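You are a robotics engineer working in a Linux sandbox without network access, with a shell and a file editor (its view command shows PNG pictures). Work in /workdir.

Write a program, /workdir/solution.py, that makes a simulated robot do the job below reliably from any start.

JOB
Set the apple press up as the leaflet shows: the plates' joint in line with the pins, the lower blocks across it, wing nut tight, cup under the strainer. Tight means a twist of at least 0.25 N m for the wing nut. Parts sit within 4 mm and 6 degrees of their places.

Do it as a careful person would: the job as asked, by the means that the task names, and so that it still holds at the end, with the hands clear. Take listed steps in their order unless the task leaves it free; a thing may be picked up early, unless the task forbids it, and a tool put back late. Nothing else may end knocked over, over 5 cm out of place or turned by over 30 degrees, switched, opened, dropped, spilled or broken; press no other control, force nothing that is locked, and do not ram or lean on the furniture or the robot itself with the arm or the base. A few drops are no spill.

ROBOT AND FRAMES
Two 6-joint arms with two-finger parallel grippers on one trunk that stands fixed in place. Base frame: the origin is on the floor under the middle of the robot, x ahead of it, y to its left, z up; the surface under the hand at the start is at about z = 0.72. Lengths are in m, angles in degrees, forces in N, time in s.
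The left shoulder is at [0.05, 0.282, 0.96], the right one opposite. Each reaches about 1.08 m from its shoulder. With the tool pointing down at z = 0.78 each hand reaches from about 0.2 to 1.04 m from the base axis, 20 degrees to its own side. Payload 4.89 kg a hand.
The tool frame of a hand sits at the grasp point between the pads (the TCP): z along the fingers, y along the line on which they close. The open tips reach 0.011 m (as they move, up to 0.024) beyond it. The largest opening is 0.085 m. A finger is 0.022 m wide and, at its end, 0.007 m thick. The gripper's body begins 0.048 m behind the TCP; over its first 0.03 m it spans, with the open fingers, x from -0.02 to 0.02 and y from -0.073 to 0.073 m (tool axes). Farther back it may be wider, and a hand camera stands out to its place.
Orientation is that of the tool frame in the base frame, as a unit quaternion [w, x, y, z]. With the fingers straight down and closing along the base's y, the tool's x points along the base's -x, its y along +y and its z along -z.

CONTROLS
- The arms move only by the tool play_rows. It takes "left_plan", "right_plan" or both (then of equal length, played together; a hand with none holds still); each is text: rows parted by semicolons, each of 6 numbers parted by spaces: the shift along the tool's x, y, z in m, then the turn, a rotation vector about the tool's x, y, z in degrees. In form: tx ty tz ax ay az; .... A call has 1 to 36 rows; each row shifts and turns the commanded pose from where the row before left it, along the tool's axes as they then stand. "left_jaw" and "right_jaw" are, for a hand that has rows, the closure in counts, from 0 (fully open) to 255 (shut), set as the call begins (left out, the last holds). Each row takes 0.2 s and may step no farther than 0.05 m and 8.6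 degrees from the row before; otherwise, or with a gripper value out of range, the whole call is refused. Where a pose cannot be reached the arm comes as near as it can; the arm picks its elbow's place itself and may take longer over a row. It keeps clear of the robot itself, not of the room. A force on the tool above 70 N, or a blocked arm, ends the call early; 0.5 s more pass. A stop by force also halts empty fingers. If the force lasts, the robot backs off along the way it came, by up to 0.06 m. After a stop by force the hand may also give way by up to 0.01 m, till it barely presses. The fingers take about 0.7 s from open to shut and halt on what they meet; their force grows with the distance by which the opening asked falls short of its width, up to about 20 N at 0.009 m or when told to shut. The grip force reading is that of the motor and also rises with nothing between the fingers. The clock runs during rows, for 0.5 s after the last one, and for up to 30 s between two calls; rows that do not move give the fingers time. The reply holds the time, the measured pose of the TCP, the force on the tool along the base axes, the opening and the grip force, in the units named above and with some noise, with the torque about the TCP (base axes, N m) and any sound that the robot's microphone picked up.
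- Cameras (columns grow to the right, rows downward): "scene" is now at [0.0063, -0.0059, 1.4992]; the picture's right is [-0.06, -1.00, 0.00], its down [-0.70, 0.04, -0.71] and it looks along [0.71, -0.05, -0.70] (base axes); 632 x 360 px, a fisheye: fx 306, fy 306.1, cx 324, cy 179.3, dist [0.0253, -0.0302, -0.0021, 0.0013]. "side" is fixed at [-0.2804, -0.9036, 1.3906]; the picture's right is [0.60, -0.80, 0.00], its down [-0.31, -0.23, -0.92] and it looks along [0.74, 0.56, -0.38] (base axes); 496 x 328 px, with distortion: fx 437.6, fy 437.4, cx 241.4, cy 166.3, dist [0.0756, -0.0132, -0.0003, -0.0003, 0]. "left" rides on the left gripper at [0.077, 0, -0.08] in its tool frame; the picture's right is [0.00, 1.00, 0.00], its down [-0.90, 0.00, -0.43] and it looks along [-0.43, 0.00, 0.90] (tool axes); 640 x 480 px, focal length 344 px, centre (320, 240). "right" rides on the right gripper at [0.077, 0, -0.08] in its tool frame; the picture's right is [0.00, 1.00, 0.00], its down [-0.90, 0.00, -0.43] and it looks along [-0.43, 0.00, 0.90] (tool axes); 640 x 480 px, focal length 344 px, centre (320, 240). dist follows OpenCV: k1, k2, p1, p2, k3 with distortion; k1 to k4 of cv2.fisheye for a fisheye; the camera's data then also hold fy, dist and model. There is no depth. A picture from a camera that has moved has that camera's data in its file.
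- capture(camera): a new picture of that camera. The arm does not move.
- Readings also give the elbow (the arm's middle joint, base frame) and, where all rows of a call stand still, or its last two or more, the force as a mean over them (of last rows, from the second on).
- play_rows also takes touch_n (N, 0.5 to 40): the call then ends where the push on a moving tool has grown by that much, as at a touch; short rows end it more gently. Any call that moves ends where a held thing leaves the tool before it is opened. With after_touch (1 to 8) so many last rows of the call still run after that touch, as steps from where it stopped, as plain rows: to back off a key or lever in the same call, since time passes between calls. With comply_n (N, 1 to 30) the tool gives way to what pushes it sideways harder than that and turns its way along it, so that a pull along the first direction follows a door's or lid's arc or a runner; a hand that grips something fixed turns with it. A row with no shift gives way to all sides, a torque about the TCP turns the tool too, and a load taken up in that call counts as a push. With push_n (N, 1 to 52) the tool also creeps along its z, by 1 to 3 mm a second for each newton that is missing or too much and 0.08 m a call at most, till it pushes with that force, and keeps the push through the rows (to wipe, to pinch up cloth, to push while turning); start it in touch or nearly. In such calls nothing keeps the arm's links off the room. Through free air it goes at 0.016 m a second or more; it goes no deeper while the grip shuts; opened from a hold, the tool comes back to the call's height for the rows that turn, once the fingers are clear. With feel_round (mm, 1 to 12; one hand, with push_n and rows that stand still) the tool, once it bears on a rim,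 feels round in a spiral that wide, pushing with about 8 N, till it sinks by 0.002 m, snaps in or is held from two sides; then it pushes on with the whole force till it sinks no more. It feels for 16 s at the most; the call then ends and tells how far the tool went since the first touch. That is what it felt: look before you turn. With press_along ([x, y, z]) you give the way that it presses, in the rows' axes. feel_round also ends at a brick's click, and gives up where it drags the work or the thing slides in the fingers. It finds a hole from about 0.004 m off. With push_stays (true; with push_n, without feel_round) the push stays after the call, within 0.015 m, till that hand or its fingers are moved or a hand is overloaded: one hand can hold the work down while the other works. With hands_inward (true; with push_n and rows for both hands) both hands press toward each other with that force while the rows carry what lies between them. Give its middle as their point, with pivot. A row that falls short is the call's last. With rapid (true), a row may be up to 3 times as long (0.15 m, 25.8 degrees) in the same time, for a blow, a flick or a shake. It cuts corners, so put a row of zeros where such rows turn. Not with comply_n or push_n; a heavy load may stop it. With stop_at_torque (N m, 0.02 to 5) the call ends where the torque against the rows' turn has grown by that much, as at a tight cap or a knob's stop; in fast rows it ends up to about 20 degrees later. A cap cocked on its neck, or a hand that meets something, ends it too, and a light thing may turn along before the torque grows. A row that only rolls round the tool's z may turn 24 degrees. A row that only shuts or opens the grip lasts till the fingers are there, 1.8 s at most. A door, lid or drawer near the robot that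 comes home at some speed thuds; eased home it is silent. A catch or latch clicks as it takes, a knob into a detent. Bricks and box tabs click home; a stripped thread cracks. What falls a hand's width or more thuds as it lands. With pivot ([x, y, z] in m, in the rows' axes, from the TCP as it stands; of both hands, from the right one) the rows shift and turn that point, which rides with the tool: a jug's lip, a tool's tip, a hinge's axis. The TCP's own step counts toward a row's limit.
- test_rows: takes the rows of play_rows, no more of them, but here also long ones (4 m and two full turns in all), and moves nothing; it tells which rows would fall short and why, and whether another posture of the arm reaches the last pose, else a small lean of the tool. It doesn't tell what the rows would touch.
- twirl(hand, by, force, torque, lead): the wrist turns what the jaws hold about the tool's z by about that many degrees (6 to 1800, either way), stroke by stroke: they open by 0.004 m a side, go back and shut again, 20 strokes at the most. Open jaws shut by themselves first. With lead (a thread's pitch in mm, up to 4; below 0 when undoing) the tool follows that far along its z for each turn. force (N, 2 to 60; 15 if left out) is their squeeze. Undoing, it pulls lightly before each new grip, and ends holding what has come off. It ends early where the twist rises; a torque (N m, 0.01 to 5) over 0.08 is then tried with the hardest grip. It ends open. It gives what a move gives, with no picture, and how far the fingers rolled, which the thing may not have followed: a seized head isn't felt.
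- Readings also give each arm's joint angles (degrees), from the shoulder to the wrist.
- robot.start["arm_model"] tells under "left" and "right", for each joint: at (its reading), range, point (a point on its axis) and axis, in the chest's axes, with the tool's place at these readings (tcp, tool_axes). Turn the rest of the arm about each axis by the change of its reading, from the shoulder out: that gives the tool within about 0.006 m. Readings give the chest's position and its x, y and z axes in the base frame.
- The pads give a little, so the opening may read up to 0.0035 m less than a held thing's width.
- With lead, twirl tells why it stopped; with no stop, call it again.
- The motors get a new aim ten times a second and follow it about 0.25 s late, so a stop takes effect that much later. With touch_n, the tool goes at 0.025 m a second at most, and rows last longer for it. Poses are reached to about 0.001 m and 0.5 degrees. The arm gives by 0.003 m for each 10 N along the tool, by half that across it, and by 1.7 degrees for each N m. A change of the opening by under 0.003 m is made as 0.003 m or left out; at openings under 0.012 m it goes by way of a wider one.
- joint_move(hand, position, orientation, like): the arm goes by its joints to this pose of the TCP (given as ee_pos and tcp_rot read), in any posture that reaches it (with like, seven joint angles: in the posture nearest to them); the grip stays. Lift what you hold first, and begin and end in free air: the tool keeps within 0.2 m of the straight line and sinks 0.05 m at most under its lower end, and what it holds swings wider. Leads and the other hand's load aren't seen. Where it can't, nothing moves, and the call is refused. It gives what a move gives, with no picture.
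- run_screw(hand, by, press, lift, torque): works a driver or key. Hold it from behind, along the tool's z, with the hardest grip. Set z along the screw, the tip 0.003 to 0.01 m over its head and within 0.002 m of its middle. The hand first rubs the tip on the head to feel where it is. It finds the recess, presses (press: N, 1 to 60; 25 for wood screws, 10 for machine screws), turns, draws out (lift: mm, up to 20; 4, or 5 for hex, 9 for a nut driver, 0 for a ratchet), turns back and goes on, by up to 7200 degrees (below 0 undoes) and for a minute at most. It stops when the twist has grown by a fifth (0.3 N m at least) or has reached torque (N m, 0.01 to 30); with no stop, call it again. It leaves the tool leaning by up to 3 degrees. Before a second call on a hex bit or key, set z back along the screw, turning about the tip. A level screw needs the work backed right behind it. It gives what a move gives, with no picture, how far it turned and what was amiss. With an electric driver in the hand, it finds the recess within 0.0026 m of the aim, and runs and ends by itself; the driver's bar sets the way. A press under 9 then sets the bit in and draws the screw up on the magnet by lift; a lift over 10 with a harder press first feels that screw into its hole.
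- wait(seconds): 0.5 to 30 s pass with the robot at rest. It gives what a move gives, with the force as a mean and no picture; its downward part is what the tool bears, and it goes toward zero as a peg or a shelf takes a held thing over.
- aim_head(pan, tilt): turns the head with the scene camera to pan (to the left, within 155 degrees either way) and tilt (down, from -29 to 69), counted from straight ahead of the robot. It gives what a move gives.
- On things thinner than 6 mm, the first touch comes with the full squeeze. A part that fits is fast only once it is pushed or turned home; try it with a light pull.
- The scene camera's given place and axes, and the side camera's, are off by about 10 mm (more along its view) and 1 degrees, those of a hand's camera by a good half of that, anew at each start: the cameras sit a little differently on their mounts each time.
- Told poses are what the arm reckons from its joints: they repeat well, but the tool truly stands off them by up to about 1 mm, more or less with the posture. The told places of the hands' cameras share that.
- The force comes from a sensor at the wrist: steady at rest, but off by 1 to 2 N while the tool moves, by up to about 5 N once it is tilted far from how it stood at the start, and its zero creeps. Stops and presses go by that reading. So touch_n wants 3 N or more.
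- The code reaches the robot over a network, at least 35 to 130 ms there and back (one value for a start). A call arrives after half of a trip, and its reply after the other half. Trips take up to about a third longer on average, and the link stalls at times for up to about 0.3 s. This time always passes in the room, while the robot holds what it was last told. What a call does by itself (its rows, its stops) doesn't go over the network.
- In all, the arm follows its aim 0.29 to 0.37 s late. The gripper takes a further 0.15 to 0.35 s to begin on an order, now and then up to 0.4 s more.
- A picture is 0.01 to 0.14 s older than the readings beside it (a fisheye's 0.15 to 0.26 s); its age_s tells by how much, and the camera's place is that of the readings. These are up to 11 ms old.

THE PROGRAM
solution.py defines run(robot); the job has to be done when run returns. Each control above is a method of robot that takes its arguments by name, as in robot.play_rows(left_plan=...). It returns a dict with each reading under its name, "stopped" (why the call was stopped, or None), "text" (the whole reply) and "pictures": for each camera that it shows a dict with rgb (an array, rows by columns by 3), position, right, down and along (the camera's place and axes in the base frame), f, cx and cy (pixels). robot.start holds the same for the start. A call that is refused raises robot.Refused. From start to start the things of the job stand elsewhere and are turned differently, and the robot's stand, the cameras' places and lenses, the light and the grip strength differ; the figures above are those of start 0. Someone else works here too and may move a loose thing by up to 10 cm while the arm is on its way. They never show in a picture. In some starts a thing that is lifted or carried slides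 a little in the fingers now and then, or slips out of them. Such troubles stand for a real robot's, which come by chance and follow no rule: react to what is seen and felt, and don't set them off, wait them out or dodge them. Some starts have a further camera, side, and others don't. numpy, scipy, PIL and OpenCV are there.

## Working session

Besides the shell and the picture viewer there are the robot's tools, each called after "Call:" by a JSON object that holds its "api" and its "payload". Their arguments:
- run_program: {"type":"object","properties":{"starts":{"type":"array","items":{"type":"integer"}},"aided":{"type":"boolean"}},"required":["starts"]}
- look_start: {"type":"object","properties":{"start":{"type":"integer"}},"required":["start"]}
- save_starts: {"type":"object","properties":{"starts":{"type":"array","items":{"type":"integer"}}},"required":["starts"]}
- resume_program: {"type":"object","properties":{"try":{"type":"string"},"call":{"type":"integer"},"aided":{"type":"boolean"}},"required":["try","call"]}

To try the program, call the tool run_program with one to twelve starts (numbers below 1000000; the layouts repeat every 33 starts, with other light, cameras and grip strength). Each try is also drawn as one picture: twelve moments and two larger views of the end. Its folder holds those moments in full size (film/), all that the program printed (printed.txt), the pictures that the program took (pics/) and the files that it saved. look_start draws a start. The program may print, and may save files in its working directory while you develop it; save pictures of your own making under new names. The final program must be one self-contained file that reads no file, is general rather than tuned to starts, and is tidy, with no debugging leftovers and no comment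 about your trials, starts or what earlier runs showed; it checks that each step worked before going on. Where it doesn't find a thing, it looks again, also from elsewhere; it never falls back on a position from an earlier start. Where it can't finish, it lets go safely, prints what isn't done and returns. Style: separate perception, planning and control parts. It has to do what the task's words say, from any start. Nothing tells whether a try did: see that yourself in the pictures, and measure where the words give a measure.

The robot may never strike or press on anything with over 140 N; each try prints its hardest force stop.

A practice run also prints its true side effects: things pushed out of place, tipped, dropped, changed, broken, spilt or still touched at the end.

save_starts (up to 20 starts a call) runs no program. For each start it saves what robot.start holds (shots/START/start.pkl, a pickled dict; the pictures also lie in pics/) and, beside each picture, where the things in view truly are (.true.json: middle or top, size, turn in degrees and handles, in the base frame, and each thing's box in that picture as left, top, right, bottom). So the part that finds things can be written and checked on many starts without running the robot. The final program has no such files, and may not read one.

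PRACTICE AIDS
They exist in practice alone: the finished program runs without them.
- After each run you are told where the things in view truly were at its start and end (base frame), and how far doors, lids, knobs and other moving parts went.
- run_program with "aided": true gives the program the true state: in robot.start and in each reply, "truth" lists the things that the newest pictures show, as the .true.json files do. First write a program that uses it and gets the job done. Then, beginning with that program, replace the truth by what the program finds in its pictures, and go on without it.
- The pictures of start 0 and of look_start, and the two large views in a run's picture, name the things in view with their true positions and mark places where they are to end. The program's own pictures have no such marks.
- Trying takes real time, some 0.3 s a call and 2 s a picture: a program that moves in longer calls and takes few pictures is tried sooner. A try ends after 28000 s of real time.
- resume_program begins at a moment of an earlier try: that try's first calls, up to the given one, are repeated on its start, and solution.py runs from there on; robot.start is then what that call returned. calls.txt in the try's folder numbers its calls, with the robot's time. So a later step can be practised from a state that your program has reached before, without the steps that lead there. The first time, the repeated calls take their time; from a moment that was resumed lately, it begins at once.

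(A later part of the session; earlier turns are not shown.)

```bash
cd /workdir; cat src/j_handling.py src/k_job.py recorder.py
```

```text
# =============================================================================
# Control: handling the parts
# =============================================================================

TIGHT = 0.45  # N m, well over what counts as tight
FAINT = 0.2  # a fit with less support shows nothing
SNUG = 0.7  # the share of the job's tolerance within which a part is left alone
PROBES = 0.0011 * np.array([(0, 0), (0, -1), (1, 0), (-1, 0), (0, 1), (1, -1), (-1, -1), (1, 1), (-1, 1)])


class Handler:
    """Takes, places and turns the parts."""

    def __init__(self, scout):
        self.scout, self.scene, self.planner = scout, scout.scene, scout.planner

    def transfer(self, plan, seats):
        """Carries out a plan. Whatever happens, the hand ends up empty and off the table."""
        arm, part = plan.arm, plan.part
        self.take(plan)
        try:
            arm.move([shifted(arm.aim, z=LIFT)], step=0.015)
            self.bring(plan, seats if plan.seat.final else [plan.seat])
        except Mishap:
            if arm.holding:
                with suppress(Mishap):
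                    self.bring(plan, self.planner.landings(arm, part.kind))
            raise
        finally:
            if part.at is None:
                part.lose(arm.tool[:3, 3])
                self.let_go(arm)

    def take(self, plan):
        """Grips a part, and notes how it lies in the hand."""
        arm, part = plan.arm, plan.part
        self.scout.go(arm, shifted(plan.source @ plan.hold.tool, z=HOVER), plan.hold.gap)
        self.scout.recheck(arm, part)
        if not self.planner.still_free(plan):
            raise Mishap(f"something has been put beside the {part.kind}")
        grasp = variant_like(part.at, plan.source, PERIODS.get(part.kind, 0)) @ plan.hold.tool
        part.lose()
        arm.move([shifted(grasp, z=0.045)])
        arm.correct(shifted(grasp, z=0.04))
        arm.feel([grasp])
        off = (inverse(arm.tool) @ grasp)[:3, 3]
        if length(off) > 0.0025 or not arm.grip(WIDTHS[part.kind]):
            self.scene.refuted.append((part.kind, plan.source))
            arm.set_gap(max(plan.hold.gap, arm.gap + RELEASE))
            arm.move([shifted(arm.aim, z=HOVER)], step=0.02)
            raise Mishap(f"the {part.kind} was not in the fingers")
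        plan.held = plan.gripped = pose(off * (1, 0, 1)) @ inverse(plan.hold.tool)

    def let_go(self, arm):
        """Empties a hand and raises it. What is still in the fingers is first lowered till it rests on something."""
        arm.holding = 0.0
        arm.link.rest()
        if arm.gap > 0.002 and arm.read("grip_force") > 10:
            arm.feel([at_height(arm.aim, self.scene.floor + 0.015)], step=0.005)
        arm.set_gap(min(arm.gap + RELEASE, WIDEST))
        arm.feel([shifted(arm.aim, z=max(self.scene.floor + 0.12 - arm.aim[2, 3], 0.02))], 8, 0.01)

    def bring(self, plan, seats):
        """Sets a held part on one of some seats. Where it does not go in, it is tried a little to each side."""
        arm, kind = plan.arm, plan.part.kind
        if plan.seat not in seats and not self.planner.reroute(plan, seats):
            raise Mishap(f"there is no place for the {kind}")
        for tries, probe in enumerate(PROBES):
            self.approach(plan)
            seen = self.inspect(plan, closely=tries > 0 or kind == "pin")
            if seen.support > FAINT:
                plan.held = inverse(arm.tool) @ seen.at @ pose((*probe, 0))
            if (seen.support <= FAINT and plan.seat.final) or not self.planner.reroute(plan, seats):
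                raise Mishap(f"the {kind} has shifted too far in the fingers")
            self.approach(plan)
            if self.lower(plan):
                return self.leave(plan)
        raise Mishap(f"{plan.seat.name} does not go in")

    def inspect(self, plan, closely):
        """Looks how a part lies in the fingers. Where it matters or the part has slid, the other hand looks too."""
        arm, kind, views = plan.arm, plan.part.kind, [plan.arm.look()]
        seen = sight_held(views, kind, plan.gripped, plan.hold.contact, self.scene.bodies())
        if plan.seat.final and (closely or seen.moved):
            try:
                views += self.scout.second_view(arm.partner, views[0], (SHAPES[kind], arm.tool @ plan.gripped))
            finally:
                self.scout.park(arm.partner)
        return sight_held(views, kind, plan.gripped, plan.hold.contact, self.scene.bodies()) if views[1:] else seen

    def approach(self, plan):
        """Takes a held part to the start of its way."""
        arm, entry = plan.arm, plan.route(self.scene.press)[0]
        near = length((entry - arm.aim)[:3, 3]) < 0.02 and length(turn_of(inverse(arm.aim) @ entry)) < 20
        path = [entry] if near else self.planner.travel(arm, arm.aim, entry, arm.gap, plan.part, plan.held)
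        if path is None:
            raise Mishap(f"there is no way on with the {plan.part.kind}")
        arm.move(path)

    def lower(self, plan):
        """Feels a held part along its way onto its seat. Returns whether it got there; if not, the hand backs out."""
        arm, seat, seated = plan.arm, plan.seat, False
        *way, end = plan.route(self.scene.press)
        below, passed = shifted(end, z=0 if seat.slack else -0.004), way[:1]
        try:
            arm.correct(way[0])
            for station in way[1:]:
                if arm.feel([station]):
                    break
                passed.append(station)
            else:
                arm.correct(way[-1])
                arm.feel([below], step=0.002)
            seated = length((arm.tool - end)[:3, 3]) < seat.leeway and (not seat.stroke or self.engage(plan))
            if seated and seat.threaded and arm.tool[2, 3] > end[2, 3] + 0.003:
                arm.feel([below], 12, 0.002)
        finally:
            if not seated:
                arm.move(passed[::-1], step=0.01)
        return seated

    def engage(self, plan):
        """Starts the held nut on its thread. Returns whether it withstands a light pull."""
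        arm, tool = plan.arm, inverse(plan.held)
        start = shifted(plan.goal, z=arm.tool[2, 3] - (plan.goal @ tool)[2, 3] - 0.001)
        arm.play([start @ upright(yaw=-angle) @ tool for angle in np.linspace(0, plan.seat.stroke, 11)])
        turned, height = arm.aim, arm.tool[2, 3]
        arm.play([shifted(turned, z=0.003)] * 4)
        holds = arm.tool[2, 3] - height < 0.0012
        arm.play([shifted(turned, z=0.001)] * 2 if holds else arm.rows_through([shifted(turned, z=0.01)], 0.005))
        return holds

    def leave(self, plan):
        """Lets go of a part, looks how it sits, and sets it right if it is a little off."""
        part, seat, press = plan.part, plan.seat, self.scene.press
        self.release(plan)
        for _ in range(2):
            if seat.final and not seat.threaded and SNUG < seat.miss(press, part.at) < 2.6 and lean_of(part.at) < 6:
                self.adjust(plan)
                self.release(plan)
        if seat.final and seat.miss(press, part.at) > 1:
            part.fallen = True
            raise Mishap(f"{seat.name} does not sit as it should")
        part.seat, part.fallen = seat if seat.final else None, False

    def release(self, plan):
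        """Opens the hand and draws back. Notes the pose at which the part is then seen, or else was felt."""
        arm, part, seat, press = plan.arm, plan.part, plan.seat, self.scene.press
        arm.set_gap(arm.gap + RELEASE)
        arm.move(plan.way_out(press, arm.aim), step=0.015)
        part.at = felt = plan.goal @ upright(yaw=-seat.stroke)
        if seat.stroke:
            return
        views, context = [arm.look()], self.scene.bodies(part)
        sighted = sight_threaded if seat.threaded else sight_resting
        seen = sighted(views, part.kind, felt, context)
        if seat.final and (seen.support <= FAINT or seat.miss(press, seen.at) > (1 if seat.threaded else 0.9 * SNUG)):
            views += self.scout.second_view(arm, views[0], part.body, part)
            seen = sighted(views, part.kind, felt, context)
        if seen.support > FAINT:
            part.at = seen.at
            return
        part.lose(felt[:3, 3])
        self.scout.search(part, [felt])
        if part.at is None:
            part.at = felt
        elif not (seat.final and seat.miss(press, part.at) < 1):
            raise Mishap(f"the {part.kind} has not stayed where it was put")

    def adjust(self, plan):
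        """Takes a part once more where it rests, and shifts it onto its seat."""
        arm, part, end = plan.arm, plan.part, plan.route(self.scene.press)[-1]
        off = variant_like(part.at, plan.goal, plan.seat.period) @ inverse(plan.goal)
        way_in = [off @ tool for tool in (*plan.way_out(self.scene.press, end)[::-1], end)]
        self.scout.go(arm, way_in[0], WIDTHS[part.kind] + RELEASE)
        part.lose()
        if not arm.feel(way_in[1:]) and arm.grip(WIDTHS[part.kind]):
            arm.feel([shifted(arm.aim, z=0.003), shifted(end, z=0.003)], 8, 0.002)
            arm.feel([shifted(arm.aim, z=-0.007)], step=0.002)

    def drag(self, part):
        """Presses on a part with shut fingers and drags it to where a hand can take it."""
        found = self.planner.drag(part)
        if found is None:
            part.lose()
            raise Mishap(f"there is no way to take the {part.kind}")
        arm, tool, way = found
        self.scout.go(arm, shifted(tool, z=HOVER), 0.0)
        self.scout.recheck(arm, part)
        part.lose()
        arm.move([shifted(tool, z=0.01)], step=0.015)
        if arm.feel([shifted(tool, z=-0.012)], step=0.002):
            pressed = shifted(arm.aim, z=-0.003)
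            arm.feel([pressed, shifted(pressed, *way)], 25)
        arm.move([shifted(arm.aim, z=HOVER)], step=0.015)
        part.last = part.last + way

    def tighten(self, nut):
        """Cranks the nut down by its wings with shut fingers, and makes sure that it is home and tight."""
        scene, arms = self.scene, sorted(self.scout.arms, key=lambda arm: apart(arm.aim, nut.at))
        crank = next(filter(None, (self.planner.crank(arm, nut) for arm in arms)), None)
        if crank is None:
            raise Mishap("no arm can go round the nut")
        arm = crank.arm
        self.scout.go(arm, crank.tool(0, 0.045), 0.0)
        arm.set_gap(0.0)
        if arm.feel([crank.tool(0)]):
            arm.move([crank.tool(0, 0.045)], step=0.015)
            nut.at = nut.at @ upright(yaw=60)
            raise Mishap("the fingers met the nut from above")
        turned, tight = 0.0, False
        while not tight and turned < crank.travel + 720:
            if arm.play([crank.tool(turned + angle) for angle in range(20, 241, 20)], touch_n=7):
                turned, tight = self.wrench(crank, turned + 120 + wrapped(crank.turn(arm.tool) - turned - 120))
            else:
                turned += 240
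        arm.move([crank.tool(turned - 25)], step=0.005)
        arm.move([crank.tool(turned - 25, 0.06)], step=0.015)
        if not tight:
            nut.lose(nut.at[:3, 3])
            raise Mishap("the nut turns without end")
        nut.at = crank.nut_at(turned)
        if nut.at[2, 3] > scene.floor + NUT_HOME + 0.0035:
            raise Mishap("the nut has jammed before it is home")

    @staticmethod
    def wrench(crank, turned):
        """Turns on in small steps from where the nut resists. Returns how far it came, and whether the nut is tight."""
        arm = crank.arm
        arm.play([crank.tool(turned - 10)] * 5)
        slack = arm.twist(crank.centre)
        for _ in range(24):
            turned += 5
            arm.play([crank.tool(turned)] * 4)
            if arm.twist(crank.centre) - slack > TIGHT:
                return turned, True
        return turned, False
# =============================================================================
# The job
# =============================================================================

PATIENCE = 14  # how many attempts in a row may bring the job no further


class Job:
    """Follows the leaflet's steps, and after a mishap goes on from what is then found."""

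    def __init__(self, scout):
        self.scout, self.scene, self.planner, self.handler = scout, scout.scene, scout.planner, Handler(scout)
        self.nut = next(part for part in self.scene.parts if part.kind == "nut")
        self.tight = False

    def empty(self, seats):
        return [seat for seat in seats if all(part.seat is not seat for part in self.scene.parts)]

    def undone(self):
        """What remains to be done, in words."""
        seats = [f"{seat.name} is not in place" for step in STEPS for seat in self.empty(step)]
        return seats + ([] if self.tight else ["the wing nut is not tight"])

    def work(self):
        least, stalled = len(self.undone()), 0
        while self.undone() and stalled < PATIENCE:
            try:
                self.advance()
            except Mishap as mishap:
                print(f"Trying again: {mishap}.")
            least, stalled = (len(self.undone()), 0) if len(self.undone()) < least else (least, stalled + 1)

    def advance(self):
        """Does the next thing: finds a part, tightens the nut, or brings a part to its seat or nearer to it."""
        if self.nut.seat and not self.tight:
            self.handler.tighten(self.nut)
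            self.tight = True
            return
        seats = next(filter(None, map(self.empty, STEPS)))
        if self.find(seats):
            return
        parts = self.scene.loose(seats[0].kind)
        if not parts:
            raise Hopeless(f"no {seats[0].kind} was found")
        parts = [part for part in parts if part.fallen] or parts
        if plan := self.planner.next_carry(parts, seats):
            self.handler.transfer(plan, seats)
        else:
            self.handler.drag(parts[0])

    def find(self, seats):
        """Looks for the missing parts, hardest for one that some seats need. Returns whether that changed what sits."""
        scene, kind, before = self.scene, seats[0].kind, self.undone()
        for part in scene.missing():
            while part.at is None and part.searches < (3 if part.kind == kind and not scene.loose(kind) else 1):
                views = self.scout.search(part, [scene.press @ seat.at for seat in seats if part.kind == kind])
                if part.fallen:
                    scene.check_stack(views)
        for part in scene.loose(kind):
            fitting = [seat for seat in self.empty(seats) if not seat.stroke and seat.miss(scene.press, part.at) < SNUG]
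            part.seat = next(iter(fitting), None)
        return self.undone() != before

    def stand_clear(self):
        for arm in self.scout.arms:
            with suppress(Mishap):
                if arm.holding:
                    self.handler.let_go(arm)
                self.scout.park(arm)


def run(robot):
    job = None
    try:
        job = Job(Scout(Link(robot)))
        job.scout.take_stock()
        job.work()
    except Exception as trouble:
        print(f"Giving up: {trouble}.")
    if job is not None:
        job.stand_clear()
    undone = ["nothing has been set up"] if job is None else job.undone()
    print(f"Not done: {'; '.join(undone)}." if undone else "The press is set up.")
# ---- development recorder ----
import pickle as _pickle, time as _time, traceback as _tb, builtins as _bi, random as _random
_LIMIT, _AGAIN, _DROPS, _SKEW, _UNTIL = 1500, 12, 0, 0, None
class _Recorder:
    def __init__(s, robot):
        s.robot, s.start, s.Refused, s.log, s.truth = robot, robot.start, robot.Refused, [], None
        s.keep('start', {}, robot.start)
    def keep(s, name, args, reply):
        r = dict(reply)
        r['pictures'] = {c: {**p, 'rgb': cv2.imencode('.png', p['rgb'], [cv2.IMWRITE_PNG_COMPRESSION, 1])[1]} for c, p in (reply.get('pictures') or {}).items()}
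        s.log.append((name, args, r))
    def __getattr__(s, name):
        def call(**args):
            if len(s.log) > _LIMIT: raise _Abort('dev abort')
            try:
                reply = getattr(s.robot, name)(**args)
            except s.Refused as e:
                s.log.append((name, args, {'refused': str(e)})); raise
            s.keep(name, args, reply)
            return reply
        return call
class _Abort(BaseException): pass
_run = run
def run(robot):
    rec = _Recorder(robot); t0 = _time.time(); again = []; events = []; out = open('debug.txt', 'w'); G = globals(); state = {}
    def note(*a): _bi.print(f'[{len(rec.log)-1}]', *a, file=out, flush=True)
    def say(*a):
        note(*a); _bi.print(f'[{len(rec.log)-1}]', *a)
        if str(a[0]).startswith('Giving'): note(_tb.format_exc())
        if str(a[0]).startswith('Trying'):
            again.append(1)
            if len(again) >= _AGAIN + 2 * _DROPS: raise _Abort('dev abort')
    G['print'] = say
    def parts(scene): return [(p.kind, p.at, p.last, p.seat and p.seat.name) for p in scene.parts]
    def wrap(owner, name, before, after=None):
        old = owner[name] if isinstance(owner, dict) else getattr(owner, name)
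        def new(*a, **k):
            e = dict(what=name, call=len(rec.log) - 1, parts=parts(state['scene']) if 'scene' in state else None, **before(*a, **k)); events.append(e)
            r = old(*a, **k)
            e['end'], e['after'] = len(rec.log) - 1, parts(state['scene']) if 'scene' in state else None
            if isinstance(r, (np.ndarray, bool, np.bool_)): e['result'] = r
            if isinstance(r, Sighting): e['result'], e['support'], e['colour'] = r.at, r.support, r.colour
            if after:
                try: after(e, r, *a, **k)
                except Exception as x: note('note failed', name, repr(x))
            return r
        owner.__setitem__(name, new) if isinstance(owner, dict) else setattr(owner, name, new)
    look = Arm.look
    def indexed(self):
        view = look(self); view.index = len(rec.log) - 1; return view
    Arm.look = indexed
    mm = lambda v: (np.asarray(v) * 1e3).round(1)
    def dev(a, b): d = inverse(a) @ b; return f'{mm(d[:3, 3])} {turn_of(d).round(1)}'
    def local(at): d = inverse(state['scene'].press) @ at; return f'{mm(d[:3, 3]).round()} {turn_of(d).round()}'
    wrap(Scout, 'take_stock', lambda self: state.update(scene=self.scene, arms=self.arms) or {}, lambda e, r, self: note('missing', [p.kind for p in self.scene.missing()]))
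    wrap(G, 'calibrate_by_press', lambda views, press: {}, lambda e, r, views, press: note('calibrated', len(views), round(r[1].support, 2), r[1].values.round(2)))
    wrap(G, 'sight_held', lambda views, kind, held, contact, *a: dict(index=views[0].index, views=[v.index for v in views], kind=kind, held=held, contact=contact),
         lambda e, r, views, kind, held, *a: note('   held', len(views), r.moved, round(r.support, 2), dev(views[0].tool @ held, r.at)))
    wrap(G, 'anchor', lambda view, *a: dict(index=view.index, before=view.camera), lambda e, r, *a: e.update(drift=r.lens.drift) or note('   anchor', dev(e['before'], r.camera)))
    wrap(Handler, 'take', lambda self, plan: note('plan', plan.arm.hand, plan.seat.name, round(plan.cost, 2), 'lean', round(180 - lean_of(plan.hold.tool)), 'cramped' * plan.hold.cramped, local(plan.source))
         or dict(kind=plan.part.kind, hand=plan.arm.hand, source=plan.source, tool=plan.hold.tool, seat=plan.seat.name))
    wrap(Handler, 'lower', lambda self, plan: dict(kind=plan.part.kind, goal=plan.goal, held=plan.held, seat=plan.seat.name),
         lambda e, r, self, plan: note('   lower', plan.seat.name, r, mm((plan.arm.tool - plan.route(self.scene.press)[-1])[:3, 3])))
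    wrap(Handler, 'release', lambda self, plan: dict(kind=plan.part.kind, goal=plan.goal, held=plan.held, stroke=plan.seat.stroke, seat=plan.seat.name),
         lambda e, r, self, plan: e.update(result=plan.part.at) or note('   sits', state.pop('support', None), dev(plan.goal, plan.part.at), 'miss', round(plan.seat.miss(self.scene.press, plan.part.at), 2)))
    for name in ('sight_resting', 'sight_threaded'):
        def keep(*a, _old=G[name], **k):
            r = _old(*a, **k); state['support'] = round(r.support, 2); return r
        G[name] = keep
    wrap(Handler, 'adjust', lambda self, plan: say('Adjusting', plan.seat.name, dev(plan.goal, plan.part.at)) or {})
    wrap(Handler, 'drag', lambda self, part: say('Dragging', part.kind, local(part.at)) or {})
    wrap(Handler, 'let_go', lambda self, arm: note('let go', round(arm.gap, 4), local(arm.tool)) or {})
    wrench = Handler.wrench
    def wrenched(crank, turned):
        r = wrench(crank, turned); note('wrench', round(turned), r, 'of', round(crank.travel)); return r
    Handler.wrench = staticmethod(wrenched)
    wrap(Scout, 'search', lambda self, part, *a: dict(kind=part.kind, fallen=part.fallen),
         lambda e, r, self, part, *a: note('search', part.kind, part.fallen, [v.index for v in r], None if part.at is None else local(part.at)))
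    wrap(Scene, 'detect', lambda self, views, area, doubted=(), guesses=(): dict(guesses=guesses, refuted=list(self.refuted), views=[v.index for v in views], area=(area.frame, area.size, area.cell), doubted=[self.parts.index(p) for p in doubted], fallen=[p.fallen for p in self.parts]))
    rng = _random.Random(int(sum(robot.start['left_ee_pos']) * 1e6))
    take, advance, play = Handler.take, Job.advance, Arm.play
    def skewed(self, plan):
        take(self, plan); state['drop'] = None
        if rng.random() < _SKEW:
            values = (rng.uniform(-2, 2), 0, rng.uniform(-1, 3), 0, rng.uniform(-15, 15), 0)
            plan.held = plan.gripped = nudged(plan.held, values, carry(plan.held, plan.hold.contact)); note('SKEW', np.round(values, 1))
        if state.get('drops', 0) < _DROPS and rng.random() < 0.3: state['drop'] = rng.randint(1, 24)
    def dropping(self, poses, gap=None, **options):
        if not self.holding or not state.get('drop') or options: return play(self, poses, gap, **options)
        if len(poses) < state['drop']:
            state['drop'] -= len(poses); return play(self, poses, gap)
        k, width, self.holding = state['drop'], self.holding, 0.0; state['drop'] = None; state['drops'] = state.get('drops', 0) + 1
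        play(self, poses[:k]); say('DROP', local(self.tool)); play(self, [self.aim] * 3, min(width + 0.025, 0.085)); self.holding = width
        return play(self, [self.aim] * 6, 0.0)
    def advancing(self):
        if _UNTIL and not any(self.empty(step) for step in STEPS[:_UNTIL]): raise _Abort
        advance(self)
    Handler.take, Job.advance, Arm.play = skewed, advancing, dropping
    try:
        _run(rec)
    except _Abort:
        _bi.print('ABORT')
    except Exception as e:
        _bi.print(_tb.format_exc(), file=out); _bi.print('CRASH', repr(e))
    finally:
        _pickle.dump(rec.log, open('log.pkl', 'wb'))
        if 'scene' in state:
            _pickle.dump(dict(events=events, press=state['scene'].press, leaflet=state['scene'].leaflet,
                              lenses={a.hand: (a.lens.mount, a.lens.drift, a.lens.white) for a in state['arms']}), open('events.pkl', 'wb'))
        note('wall', round(_time.time() - t0), 'cpu', round(_time.process_time())); out.close()
```

```bash
cd /workdir; cat dev.py; for s in 24 26 30; do echo "=== $s"; grep -v "anchor\|held\|calibrated" runs/027_start$s/debug.txt | cut -c1-170 | head -40; done
```

```text
import numpy; numpy.set_printoptions(suppress=True,linewidth=200)
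import glob,pickle,sys,json,time
exec(''.join(open(f).read() for f in sorted(glob.glob('/workdir/src/*.py'))))
def loadv(run,n,hand,mount=np.eye(4),white=None,gap=.0852):
    d=pickle.load(open(f'/workdir/runs/{run}/{n}.pkl','rb'))
    return View(d['pic'],Lens(mount,white),d.get('gap',gap))
def overlay(view,traces,sc=2,crop=None,g=.7):
    im=(255*(view.rgb/255.)**g).astype(np.uint8)[:,:,::-1]
    im=cv2.resize(im,None,fx=sc,fy=sc,interpolation=cv2.INTER_CUBIC)
    P=[]
    for t in traces:
        if t.view is not view or not len(t.points): continue
        _,w=t.matches(np.zeros(len(t.points)),1.2)
        for p,ww,o in zip(t.pixels,w,t.outline):
            q=((p+.5)*sc-.5).round().astype(int); P.append(q)
            cv2.circle(im,tuple(map(int,q)),1,(0,255,0) if ww>.4 else ((255,0,255) if o else (255,255,0)),-1)
    if crop is not None and (P or len(crop)==4):
        c=(np.min(P,0)+np.max(P,0))//2 if len(crop)==2 else np.array(crop[2:])*sc
        x=int(np.clip(c[0]-crop[0]//2,0,im.shape[1]-crop[0])); y=int(np.clip(c[1]-crop[1]//2,0,im.shape[0]-crop[1]))
        im=im[y:y+crop[1],x:x+crop[0]]
    return im[::-1,::-1]
def grid(ims,cols,out,sc=1):
    ims=list(ims)
    while len(ims)%cols: ims.append(ims[0]*0)
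    g=np.vstack([np.hstack(ims[i:i+cols]) for i in range(0,len(ims),cols)])
    if sc!=1:g=cv2.resize(g,None,fx=sc,fy=sc,interpolation=cv2.INTER_CUBIC if sc>1 else cv2.INTER_AREA)
    cv2.imwrite(out,g)
def edge_report(views,stage,x,context=(),span=5,bi=None):
    """per-edge offsets (mm) that would suit the pictures: (level, z)"""
    rows={}
    for v in views:
        cam,bodies=stage(x,v); im=v.image
        others=[b for b in v.fingers() if not any(b[0] is s for s,_ in bodies)]
        for k,b in enumerate(bodies):
            if bi is not None and k not in bi: continue
            t=Trace(v,im,cam,b,[*bodies,*context,*others],span)
            if not len(t.points): continue
            M=inverse(cam)@b[1]
            for (si,ej) in set(map(tuple,t.source)):
                m=(t.source==(si,ej)).all(1); sol=b[0][si]; P=t.points
                if isinstance(sol,Round):
                    d1=np.c_[unit(P[:,:2]-sol.at),np.zeros(len(P))]; d2=np.tile([0,0,1.],(len(P),1)); 
                    lab=f'r={length(P[m][0,:2]-sol.at)*1e3:.1f} z={P[m][0,2]*1e3:.1f}' if ej<len(sol.rims) else 'flank'
                    key=(si,lab)
                else:
                    e=sol.rims[ej]; tg=e[1][0]
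                    d1=np.tile([tg[1],-tg[0],0] if abs(tg[2])<.5 else [1,0,0.],(len(P),1)); d2=np.tile([0,0,1.] if abs(tg[2])<.5 else [0,1.,0],(len(P),1))
                    key=(si,f'{(e[0].mean(0)*1e3).round(1)}'+(' vert' if abs(tg[2])>.5 else ''))
                J=np.array([((v.pixels(carry(M,P+1e-3*d))-t.pixels)*t.normals).sum(1) for d in (d1,d2)]).T
                rows.setdefault(key,[]).append((J[m],t.steps[m],t.strengths[m]))
    for key in sorted(rows):
        J,S,W=(np.vstack(c) for c in zip(*rows[key])); d=np.zeros(2)
        if len(J)<12: continue
        for w in np.geomspace(span/2,.7,12):
            L=W*np.exp(-.5*((S-(J@d)[:,None])/w)**2); b=L.argmax(1); i=np.arange(len(J)); wt=L[i,b]
            H=(J.T*wt)@J+np.eye(2)*.5; d=np.linalg.solve(H,(J.T*wt)@S[i,b])
        print(int(key[0]),key[1],'n',len(J),'d',d.round(2),'sd',np.sqrt(np.diag(np.linalg.inv(H))).round(2),'sup',wt.mean().round(2))
KIND={'basket pin':'pin','half plate':'plate','oak block':'block','iron pressure disc':'disc','brass washer':'washer','little strainer':'strainer','green enamel cup':'cup','wing nut':'nut','pin holder':'holder','leaflet':'leaflet'}
def true_pose(t):
    k=KIND[t['name']]; T=upright(*t['centre'][:2],t['foot_top_z'][0],t['yaw'])
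    return k,(T@upright(0,-.0325) if k=='plate' else T)
def truth_of(s):
    T={}
    for f in glob.glob(f'/workdir/shots/{s}/pics/*.true.json'):
        for t in json.load(open(f))['things']: T[(t['name'],tuple(t['centre']))]=t
    return [true_pose(t) for t in T.values()]
def startv(s,h):
    d=pickle.load(open(f'/workdir/shots/{s}/start.pkl','rb')); return View(d['pictures'][h],Lens(),d.get(h+'_finger_gap'))
class Diverged(BaseException): pass
def load_log(run):
    d=sorted(glob.glob(f'/workdir/runs/{run}*'))[0]
    return pickle.load(open(d+'/log.pkl','rb'))
def thaw(r):
    r=dict(r); r['pictures']={c:{**p,'rgb':cv2.imdecode(p['rgb'],1)} for c,p in r['pictures'].items()}; return r
class Replay:
    class Refused(Exception): pass
    def __init__(s,run,until=None):
        s.log=load_log(run); s.i=0; s.start=thaw(s.log[0][2]); s.until=until or len(s.log)
    def __getattr__(s,name):
        def call(**a):
            s.i+=1
            if s.i>=s.until: raise Diverged('end')
            n,args,r=s.log[s.i]
            if n!=name: raise Diverged(f'{s.i}: {name} instead of {n}')
            if 'refused' in r: raise s.Refused(r['refused'])
            return thaw(r)
        return call
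def log_views(log,lenses=None):
    """(index, view, truth) of all hand pictures"""
    lenses=lenses or {h:Lens() for h in ('left','right','scene')}; last=log[0][2]; out=[]
    for i,(n,a,r) in enumerate(log):
        if n=='capture':
            h=a['camera']; v=View(thaw(r)['pictures'][h],lenses[h],last.get(h+'_finger_gap')); v.hand=h; v.index=i; v.truth=r.get('truth'); out.append(v)
        elif 'refused' not in r: last=r
    return out,lenses
class Fake:
    """a robot without a world, to try plans"""
    class Refused(Exception): pass
    def __init__(s,st):
        s.start=pickle.load(open(f'/workdir/shots/{st}/start.pkl','rb')); s.r=dict(s.start); s.rows=0; s.calls=0
    def play_rows(s,**a):
        s.r=dict(s.r); s.calls+=1
        for h in ('left','right'):
            if h+'_plan' in a:
                T=pose(s.r[h+'_ee_pos'],Rotation.from_quat(np.roll(s.r[h+'_tcp_rot'],-1)).as_matrix())
                for row in a[h+'_plan'].split(';'):
                    v=np.array(row.split(),float); assert length(v[:3])<=.05 and length(v[3:])<=8.6; T=T@pose(v[:3],v[3:]); s.rows+=1
                s.r[h+'_ee_pos']=T[:3,3]; s.r[h+'_tcp_rot']=np.roll(Rotation.from_matrix(T[:3,:3]).as_quat(),1)
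                if h+'_jaw' in a: s.r[h+'_finger_gap']=.085-a[h+'_jaw']*.000333
        return s.r
    def wait(s,**a): return s.r
    def capture(s,camera): return s.start
def true_parts(views):
    """latest truth of each thing over views"""
    T={}
    for v in views:
        for t in v.truth or []:
            if t['name'] in KIND: T[(t['name'],tuple(np.round(t['centre'],3)))]=t
    return [true_pose(t) for t in T.values()]
def err_of(kind,at,truth):
    c=[T for k,T in truth if k==kind]
    if not c: return None
    T=min(c,key=lambda T:length(T[:3,3]-at[:3,3]))
    return np.r_[(at[:3,3]-T[:3,3])*1e3,wrapped(yaw_of(at)-yaw_of(T),PERIODS[kind]) if kind in PERIODS else 0]
def stock_offline(run,until=None):
    """redo take_stock's perception on the logged views"""
    L=load_log(run)[:until]; V,lenses=log_views(L); 
    _,press=find_press([View(thaw(L[0][2])['pictures']['scene'],lenses['scene'])]); sc=Scene(press)
    hands=list(dict.fromkeys(v.hand for v in V if v.hand!='scene')); views=[]
    for i,h in enumerate(hands):
        own=[v for v in V if v.hand==h]
        class A: lens=lenses[h]; hand=h
        class S: scene=sc
        p=Scout.calibrate(S,A,own)
        if i: lenses[h].drift=sc.press@inverse(p); print('drift',((p[:3,3]-sc.press[:3,3])*1e3).round(2),round(yaw_of(lenses[h].drift),2))
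        else: sc.press=p
        views+=own
    return sc,views,[v for v in V if v.hand=='scene'],true_parts(V)
def crop_at(view,point,traces=(),half=40,sc=4):
    p=view.pixels(carry(inverse(view.camera),point))
    return overlay(view,traces,sc,(2*half*sc,2*half*sc,int(p[0]),int(p[1])))
def show_fit(views,kind,at,context=(),half=40,sc=4):
    out=[]
    for v in views:
        b=(SHAPES[kind],at); t=Trace(v,v.image,v.camera,b,[b,*context,*v.fingers()],2.5)
        out.append(crop_at(v,carry(at,middle_of(SHAPES[kind])),[t],half,sc))
    return out
def calibrated_views(run):
    L=load_log(run)
    import io,contextlib
    n=int([l for l in open(sorted(glob.glob(f'/workdir/runs/{run}*'))[0]+'/printed.txt') if l.split()[1:2] in(['left'],['right'])][1].split()[0][1:-1])+1
    with contextlib.redirect_stdout(io.StringIO()): sc,views,ov,truth=stock_offline(run,n)
    V,_=log_views(L,{**{v.hand:v.lens for v in views},'scene':ov[0].lens})
    return sc,{v.index:v for v in V},L
class Run:
    def __init__(s,run):
        s.dir=sorted(glob.glob(f'/workdir/runs/{run}*'))[0]; s.name=s.dir.split('/')[-1]; s.log=pickle.load(open(s.dir+'/log.pkl','rb'))
        d=pickle.load(open(s.dir+'/events.pkl','rb')); s.events,s.press,s.leaflet=d['events'],d['press'],d['leaflet']
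        s.lenses={h:Lens(*v) for h,v in d['lenses'].items()}; s.lenses['scene']=Lens()
    def view(s,i):
        n,a,r=s.log[i]; h=a['camera']; last=next(x[2] for x in s.log[i::-1] if x[0]!='capture' and 'refused' not in x[2])
        v=View(thaw(r)['pictures'][h],s.lenses[h],last.get(h+'_finger_gap')); v.hand,v.index,v.truth=h,i,r.get('truth'); return v
    def scene(s,parts):
        S=Scene(s.press); S.leaflet=s.leaflet; seats={x.name:x for st in STEPS for x in st}
        for p,(k,at,last,seat) in zip(S.parts,parts): p.at,p.last,p.seat=at,last,seats.get(seat)
        return S
    def of(s,what): return [e for e in s.events if e['what']==what]
NAME={v:k for k,v in KIND.items()}
def true_near(view,kind,point):
    c=[t for t in view.truth or [] if t['name']==NAME[kind]]
    return min(c,key=lambda t:length(np.array(t['centre'])-point)) if c else None
def planner_at(R,parts,call):
    class Rb: start=R.log[0][2]; Refused=Exception
    link=Link(Rb); link.reading=next(x[2] for x in R.log[call::-1] if x[0]!='capture' and 'refused' not in x[2])
    for a in link.arms: a.lens=R.lenses[a.hand]; a.aim=a.tool
    S=R.scene(parts); return S,Planner(S,link.arms),link.arms
def load_items(name='items'):
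    items=pickle.load(open(f'/workdir/tmp/{name}.pkl','rb')); seats={x.name:x for st in STEPS for x in st}
    for it in items:
        v=it['view']=View(it['pic'],Lens(*it['lens']),it['gap']); v.truth,v.hand=it['truth'],it['hand']
        S=it['scene']=Scene(it['press']); S.leaflet=it['leaflet']
        for p,(k,at,last,seat) in zip(S.parts,it['parts']): p.at,p.last,p.seat=at,last,seats.get(seat)
    return items
=== 24
[61] missing []
[61] plan left the pin opposite the spout 1.36 lean 10  [-288.   -7.    4.] [ 0. -0. 75.]
[71] DROP [-135.    3.  187.] [-26. 168.   2.]
[73] let go 0.0 [-135.    3.  187.] [-26. 168.   2.]
[76] Trying again: the part has slipped out of the fingers.
[82] search pin True [79, 82] [ 56. -50. 148.] [-58.  70.  63.]
[82] Dragging pin [ 56. -50. 148.] [-58.  70.  63.]
[82] Trying again: there is no way to take the pin.
[100] search pin True [85, 88, 91, 94, 97, 100] [ 24. -71. 148.] [-36.  79.  40.]
[100] plan right the pin by the spout 4.38 lean 42  [ 24. -71. 148.] [-15.  90.  63.]
[114] Trying again: the pin was not in the fingers.
[123] search pin True [120, 123] [ 162. -193.    4.] [ 0. -0. 90.]
[123] plan left the pin opposite the spout 1.35 lean 10  [ 162. -193.    4.] [ 0. -0. 90.]
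[126] Trying again: the pin has been moved.
[178] search pin True [131, 134, 137, 140, 143, 146, 149, 152, 155, 158, 162, 167, 170, 173, 178] [ 44.  59. 148.] [ 49.  75. -53.]
[178] Dragging pin [ 44.  59. 148.] [ 49.  75. -53.]
[178] Trying again: there is no way to take the pin.
[185] search pin True [182, 185] [ 63.  32. 148.] [ 69.  64. -75.]
[185] Dragging pin [ 63.  32. 148.] [ 69.  64. -75.]
[185] Trying again: there is no way to take the pin.
[203] search pin True [188, 191, 194, 197, 200, 203] [ 69. -29. 148.] [-69.  64.  75.]
[203] plan left the pin on a free spot 6.94 lean 117 cramped [ 69. -29. 148.] [-69.  64.  75.]
[212] let go 0.0 [ 65.  15. 219.] [-114.  105.   32.]
[215] Trying again: the part has slipped out of the fingers.
[233] search pin True [218, 221, 224, 227, 230, 233] [ 39.  63. 148.] [ 45.  76. -49.]
[233] plan left the pin opposite the spout 4.64 lean 42  [ 39.  63. 148.] [ 45.  76. -49.]
[243] Trying again: the pin was not in the fingers.
[250] search pin True [247, 250] [ 61.  32. 148.] [ 68.  64. -74.]
[250] Dragging pin [ 61.  32. 148.] [ 68.  64. -74.]
[250] Trying again: there is no way to take the pin.
[306] search pin True [253, 258, 261, 264, 267, 270, 273, 276, 279, 282, 285, 295, 300, 303, 306] [  7. -77. 148.] [-30.  81.  33.]
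[306] Dragging pin [  7. -77. 148.] [-30.  81.  33.]
[306] Trying again: there is no way to take the pin.
[315] search pin True [312, 315] [ 66.  12. 148.] [ 80.  55. -87.]
[315] Dragging pin [ 66.  12. 148.] [ 80.  55. -87.]
[315] Trying again: there is no way to take the pin.
[333] search pin True [318, 321, 324, 327, 330, 333] [ 42.  62. 148.] [ 47.  75. -51.]
[333] plan left the pin opposite the spout 4.76 lean 42  [ 42.  62. 148.] [ 47.  75. -51.]
[343] Trying again: the pin was not in the fingers.
[350] search pin True [347, 350] [ 50.  46. 148.] [ 56.  71. -61.]
=== 26
[53] missing []
[53] plan left the pin opposite the spout 1.36 lean 10  [-378. -134.    4.] [  0.  -0. 120.]
[65] DROP [-103.   -5.  250.] [ -9. 170.   1.]
[67] let go 0.0 [-103.   -5.  250.] [ -9. 170.   1.]
[70] Trying again: the part has slipped out of the fingers.
[76] search pin True [73, 76] [-156.  -20.   14.] [ 15.  84. -16.]
[76] Dragging pin [-156.  -20.   14.] [ 15.  84. -16.]
[88] search pin True [85, 88] [-156.  -20.   14.] [ 15.  84. -16.]
[88] Dragging pin [-156.  -20.   14.] [ 15.  84. -16.]
[101] search pin True [98, 101] [-155.  -19.   14.] [ 15.  84. -17.]
[101] Dragging pin [-155.  -19.   14.] [ 15.  84. -17.]
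[116] search pin True [113, 116] [-155.  -20.   14.] [ 14.  84. -15.]
[116] Dragging pin [-155.  -20.   14.] [ 14.  84. -15.]
[128] search pin True [125, 128] [-154.  -16.   14.] [ 17.  84. -19.]
[128] Dragging pin [-154.  -16.   14.] [ 17.  84. -19.]
[131] Trying again: the pin has been moved.
[131] Dragging pin [-156.  -24.   14.] [ 11.  85. -12.]
[143] search pin True [140, 143] [-155.  -19.   14.] [ 15.  84. -16.]
[143] Dragging pin [-155.  -19.   14.] [ 15.  84. -16.]
[155] search pin True [152, 155] [-154.  -16.   14.] [ 17.  84. -18.]
[155] Dragging pin [-154.  -16.   14.] [ 17.  84. -18.]
[158] Trying again: the pin has been moved.
[158] Dragging pin [-156.  -24.   14.] [ 11.  84. -12.]
[172] search pin True [167, 172] [-51. -69.  14.] [-104.   29.  114.]
[172] Dragging pin [-51. -69.  14.] [-104.   29.  114.]
[172] Trying again: there is no way to take the pin.
[178] search pin True [175, 178] [-50. -64.  14.] [-107.   25.  117.]
[178] Dragging pin [-50. -64.  14.] [-107.   25.  117.]
[178] Trying again: there is no way to take the pin.
[184] search pin True [181, 184] [ 57.  48. 148.] [ 58.  70. -64.]
[184] plan left the pin opposite the spout 5.06 lean 45 cramped [ 57.  48. 148.] [ 58.  70. -64.]
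[193] let go 0.0 [ 70. -23. 219.] [ -94. -112.  -35.]
[196] Trying again: the part has slipped out of the fingers.
[218] search pin True [201, 204, 207, 212, 215, 218] [-72.  11.  14.] [ 86.  49. -94.]
[218] Dragging pin [-72.  11.  14.] [ 86.  49. -94.]
[218] Trying again: there is no way to take the pin.
[221] Not done: the pin by the spout is not in place; the pin opposite the spout is not in place; the rear half plate is not in place; the front half plate is not in plac
[221] wall 3375 cpu 1686
=== 30
[52] missing ['pin']
[109] search pin False [55, 58, 61, 64, 67, 70, 73, 79, 83, 86, 89, 96, 99, 102, 105, 109] [-340.  -79.    4.] [ 0. -0. -0.]
[109] plan left the pin opposite the spout 1.38 lean 10  [-347. -127.    4.] [  0.   0. 135.]
[120] DROP [-201.  -38.  164.] [-76. 153.   6.]
[122] let go 0.0 [-201.  -38.  164.] [-76. 153.   7.]
[125] Trying again: the part has slipped out of the fingers.
[145] search pin True [128, 131, 134, 137, 140, 145] [ 30.  57. 148.] [ 39.  78. -43.]
[145] Dragging pin [ 30.  57. 148.] [ 39.  78. -43.]
[145] Trying again: there is no way to take the pin.
[151] search pin True [148, 151] [-208.   16.   15.] [ 0. -0.  0.]
[151] plan left the pin opposite the spout 1.32 lean 10  [-208.   16.   15.] [  0.  -0. 105.]
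[154] Trying again: the pin has been moved.
[162] search pin True [157, 162] [-272.    3.   14.] [-9. 85. 10.]
[162] plan left the pin on a free spot 7.27 lean 117 cramped [-272.    3.   14.] [-9. 85. 10.]
[165] Trying again: the pin has been moved.
[171] search pin True [168, 171] [ 78. -50. 148.] [-72.  61.  79.]
[171] plan right the pin on a free spot 6.32 lean 109 cramped [ 78. -50. 148.] [-72.  61.  79.]
[182] Trying again: the pin was not in the fingers.
[188] search pin True [185, 188] [-233.   69.   14.] [ 53.  73. -58.]
[188] plan left the pin opposite the spout 4.72 lean 61 cramped [-233.   69.   14.] [ 53.  73. -58.]
[201] Trying again: the pin was not in the fingers.
[220] search pin True [205, 208, 211, 214, 217, 220] [ 25.  71. 147.] [ 41.  81. -29.]
[220] plan right the pin by the spout 4.86 lean 69 cramped [ 25.  71. 147.] [ 20.  91. -52.]
[233] let go 0.0 [ 71.  35. 211.] [ -65. -138.   16.]
[236] Trying again: the part has slipped out of the fingers.
[243] search pin True [240, 243] [-91. -24. 148.] [ 23.  83. -26.]
[243] plan left the pin opposite the spout 4.31 lean 42  [-91. -24. 148.] [ 34.  78. -13.]
[254] let go 0.0 [-34. -64. 214.] [ -30. -136.  -32.]
[257] Trying again: the part has slipped out of the fingers.
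[263] search pin True [260, 263] [-204.  -14.   15.] [-0.  0.  0.]
[263] plan left the pin opposite the spout 1.33 lean 10  [-204.  -14.   15.] [  0.   0. 105.]
[266] Trying again: the pin has been moved.
[272] search pin True [269, 272] [ 80. -50. 148.] [-75.  59.  81.]
[272] Dragging pin [ 80. -50. 148.] [-75.  59.  81.]
[272] Trying again: there is no way to take the pin.
[281] search pin True [278, 281] [-154.    8.   14.] [-119.    5.  130.]
[281] Dragging pin [-154.    8.   14.] [-119.    5.  130.]
[281] Trying again: there is no way to take the pin.
[291] search pin True [288, 291] [ 46.  43. 148.] [ 51.  73. -56.]
[291] Dragging pin [ 46.  43. 148.] [ 51.  73. -56.]
```

```bash
cd /workdir; cat tmp/lost.py tmp/slips.py tmp/v1.py; ls runs/027_start24; ls tmp/*.py | wc -l
```

```text
import sys; sys.path.insert(0,'/workdir')
from dev import *
ims=[]
for a in sys.argv[1:]:
    run,call,kind=a.split(':'); R=Run(run); e=next(e for e in R.of('detect') if e['call']==int(call)); S=R.scene(e['parts']); V=[R.view(i) for i in e['views']]
    for i in e['doubted']:
        p=S.parts[i]
        if p.kind!=kind: continue
        ctx=S.bodies(p); s=sight_resting(V,kind,p.at,ctx); print(a,round(s.support,2),round(s.colour,2),((s.at-p.at)[:3,3]*1e3).round(1),colour_match(V[0],p.body,ctx))
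        ims+=[show_fit(V[:1],kind,s.at,ctx,110,2)[0],crop_at(V[0],carry(p.at,middle_of(SHAPES[kind])),[],110,2)]
grid(ims,4,'tmp/o.png')
import sys; sys.path.insert(0,'/workdir')
from dev import *
import os
for d in sorted(sum((glob.glob(f'/workdir/runs/{p}*') for p in sys.argv[1:]),[])):
    if not os.path.exists(d+'/events.pkl'): continue
    R=Run(os.path.basename(d)); L=R.log
    for i,(n,a,r) in enumerate(L):
        if 'left the tool' in (r.get('stopped') or ''):
            e=[e for e in R.of('take') if e['call']<i][-1]; h=e['hand']; g=L[e['end']][2] if 'end' in e else None
            if g is None or 'time_s' not in r or 'time_s' not in g: continue
            print(R.name,i,e['kind'],'calls after grip',i-e['end'],'dt',round(r['time_s']-g['time_s'],1),'moved',(np.array(r[h+'_ee_pos'])-g[h+'_ee_pos']).round(3),'rows',len(a[h+'_plan'].split(';')),(r['stopped'] or '')[:90],'| gap',r[h+'_finger_gap'], 'gripF',g[h+'_grip_force'])
import sys; sys.path.insert(0,'/workdir')
from dev import *
R=Run(sys.argv[1]); ims=[]
for i in map(int,sys.argv[2:]):
    v=R.view(i); im=np.ascontiguousarray(overlay(v,[],1)); cv2.putText(im,str(i),(8,24),0,.8,(0,255,255),2); ims.append(im)
grid(ims,min(len(ims),3 if len(ims)>4 else 2),'/workdir/tmp/o.png')
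calls.txt
debug.txt
events.pkl
film
film.png
log.pkl
pics
printed.txt
solution.py
65
```

```bash
cd /workdir; ls runs | sed 's/_.*//' | sort | uniq -c | tr '\n' ';'; echo; timeout 550 python tmp/slips.py 01 020 021 022 023 024 025 026 2>&1 | cut -c1-200
```

```text
      1 002;      1 004;      1 005;      1 006;      1 007;      1 008;      1 009;      1 010;      1 011;      1 012;      1 013;      1 014;      1 015;      1 016;      1 017;      1 018;      3 019;      2 020;      4 021;     12 022;      1 023;     12 024;     12 025;     12 026;     12 027;
021_start1 164 block calls after grip 2 dt 3.0 moved [0.017 0.052 0.061] rows 28 stopped in row 6 (right hand): the held thing left the tool; the commanded pose is now the | gap 0.0 gripF 22.5
022_start2 306 washer calls after grip 2 dt 3.5 moved [0.039 0.07  0.059] rows 31 stopped in row 8 (right hand): the held thing left the tool; the commanded pose is now the | gap 0.0 gripF 27.4
022_start2 420 strainer calls after grip 1 dt 1.4 moved [-0.     0.     0.041] rows 3 stopped in row 3 (right hand): the held thing left the tool; the commanded pose is now the | gap 0.0316 gripF 26.4
022_start27 67 pin calls after grip 2 dt 6.3 moved [ 0.115 -0.284  0.177] rows 23 stopped in row 22 (left hand): the held thing left the tool; the commanded pose is now the | gap 0.0 gripF 26.7
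022_start9 151 block calls after grip 1 dt 1.4 moved [-0.    0.    0.04] rows 3 stopped in row 3 (left hand): the held thing left the tool; the commanded pose is now the  | gap 0.0 gripF 21.6
022_start9 276 disc calls after grip 2 dt 2.9 moved [ 0.006 -0.027  0.062] rows 36 stopped in row 4 (left hand): the held thing left the tool; the commanded pose is now the  | gap 0.0 gripF 21.2
022_start9 320 washer calls after grip 1 dt 1.6 moved [-0.    0.    0.04] rows 3 stopped in row 3 (right hand): the held thing left the tool; the commanded pose is now the | gap 0.0207 gripF 21.3
024_start10 136 plate calls after grip 2 dt 3.6 moved [-0.025 -0.084  0.061] rows 36 stopped in row 8 (left hand): the held thing left the tool; the commanded pose is now the  | gap 0.0 gripF 30.7
025_start10 222 block calls after grip 2 dt 2.7 moved [-0.001  0.022  0.061] rows 23 stopped in row 4 (right hand): the held thing left the tool; the commanded pose is now the | gap 0.0 gripF 30.4
025_start14 61 pin calls after grip 1 dt 1.2 moved [0.   0.   0.04] rows 3 stopped in row 3 (left hand): the held thing left the tool; the commanded pose is now the  | gap 0.0 gripF 30.8
025_start14 272 plate calls after grip 1 dt 1.5 moved [0.    0.    0.041] rows 3 stopped in row 3 (right hand): the held thing left the tool; the commanded pose is now the | gap 0.0 gripF 31.0
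025_start15 161 block calls after grip 1 dt 1.3 moved [0.    0.    0.041] rows 3 stopped in row 3 (right hand): the held thing left the tool; the commanded pose is now the | gap 0.0 gripF 37.1
025_start15 254 block calls after grip 1 dt 1.6 moved [-0.   -0.    0.04] rows 3 stopped in row 3 (right hand): the held thing left the tool; the commanded pose is now the | gap 0.0 gripF 36.3
025_start15 397 strainer calls after grip 2 dt 4.4 moved [0.156 0.043 0.094] rows 15 stopped in row 12 (right hand): the held thing left the tool; the commanded pose is now th | gap 0.0 gripF 36.6
025_start16 87 pin calls after grip 2 dt 5.4 moved [-0.084 -0.118  0.055] rows 36 stopped in row 17 (left hand): the held thing left the tool; the commanded pose is now the | gap 0.0 gripF 34.7
025_start16 287 disc calls after grip 2 dt 2.8 moved [-0.01  -0.019  0.063] rows 21 stopped in row 4 (left hand): the held thing left the tool; the commanded pose is now the  | gap 0.0252 gripF 35.0
025_start16 334 washer calls after grip 2 dt 4.0 moved [0.045 0.128 0.062] rows 34 stopped in row 11 (right hand): the held thing left the tool; the commanded pose is now th | gap 0.0 gripF 34.8
025_start27 124 pin calls after grip 36 dt 61.8 moved [ 0.064 -0.476  0.112] rows 26 stopped in row 25 (left hand): the held thing left the tool; the commanded pose is now the | gap 0.0 gripF 26.7
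026_start30 155 pin calls after grip 1 dt 1.4 moved [0.   0.   0.04] rows 3 stopped in row 3 (left hand): the held thing left the tool; the commanded pose is now the  | gap 0.0 gripF 27.4
026_start9 84 pin calls after grip 2 dt 4.4 moved [-0.102 -0.064  0.056] rows 36 stopped in row 12 (left hand): the held thing left the tool; the commanded pose is now the | gap 0.0 gripF 21.8
026_start9 103 pin calls after grip 2 dt 4.9 moved [-0.021 -0.191  0.062] rows 23 stopped in row 15 (left hand): the held thing left the tool; the commanded pose is now the | gap 0.0 gripF 21.5
```

```bash
cd /workdir; python tmp/v1.py 027_start24 79 82 85 88 91 94
```

```text
(no output)
```

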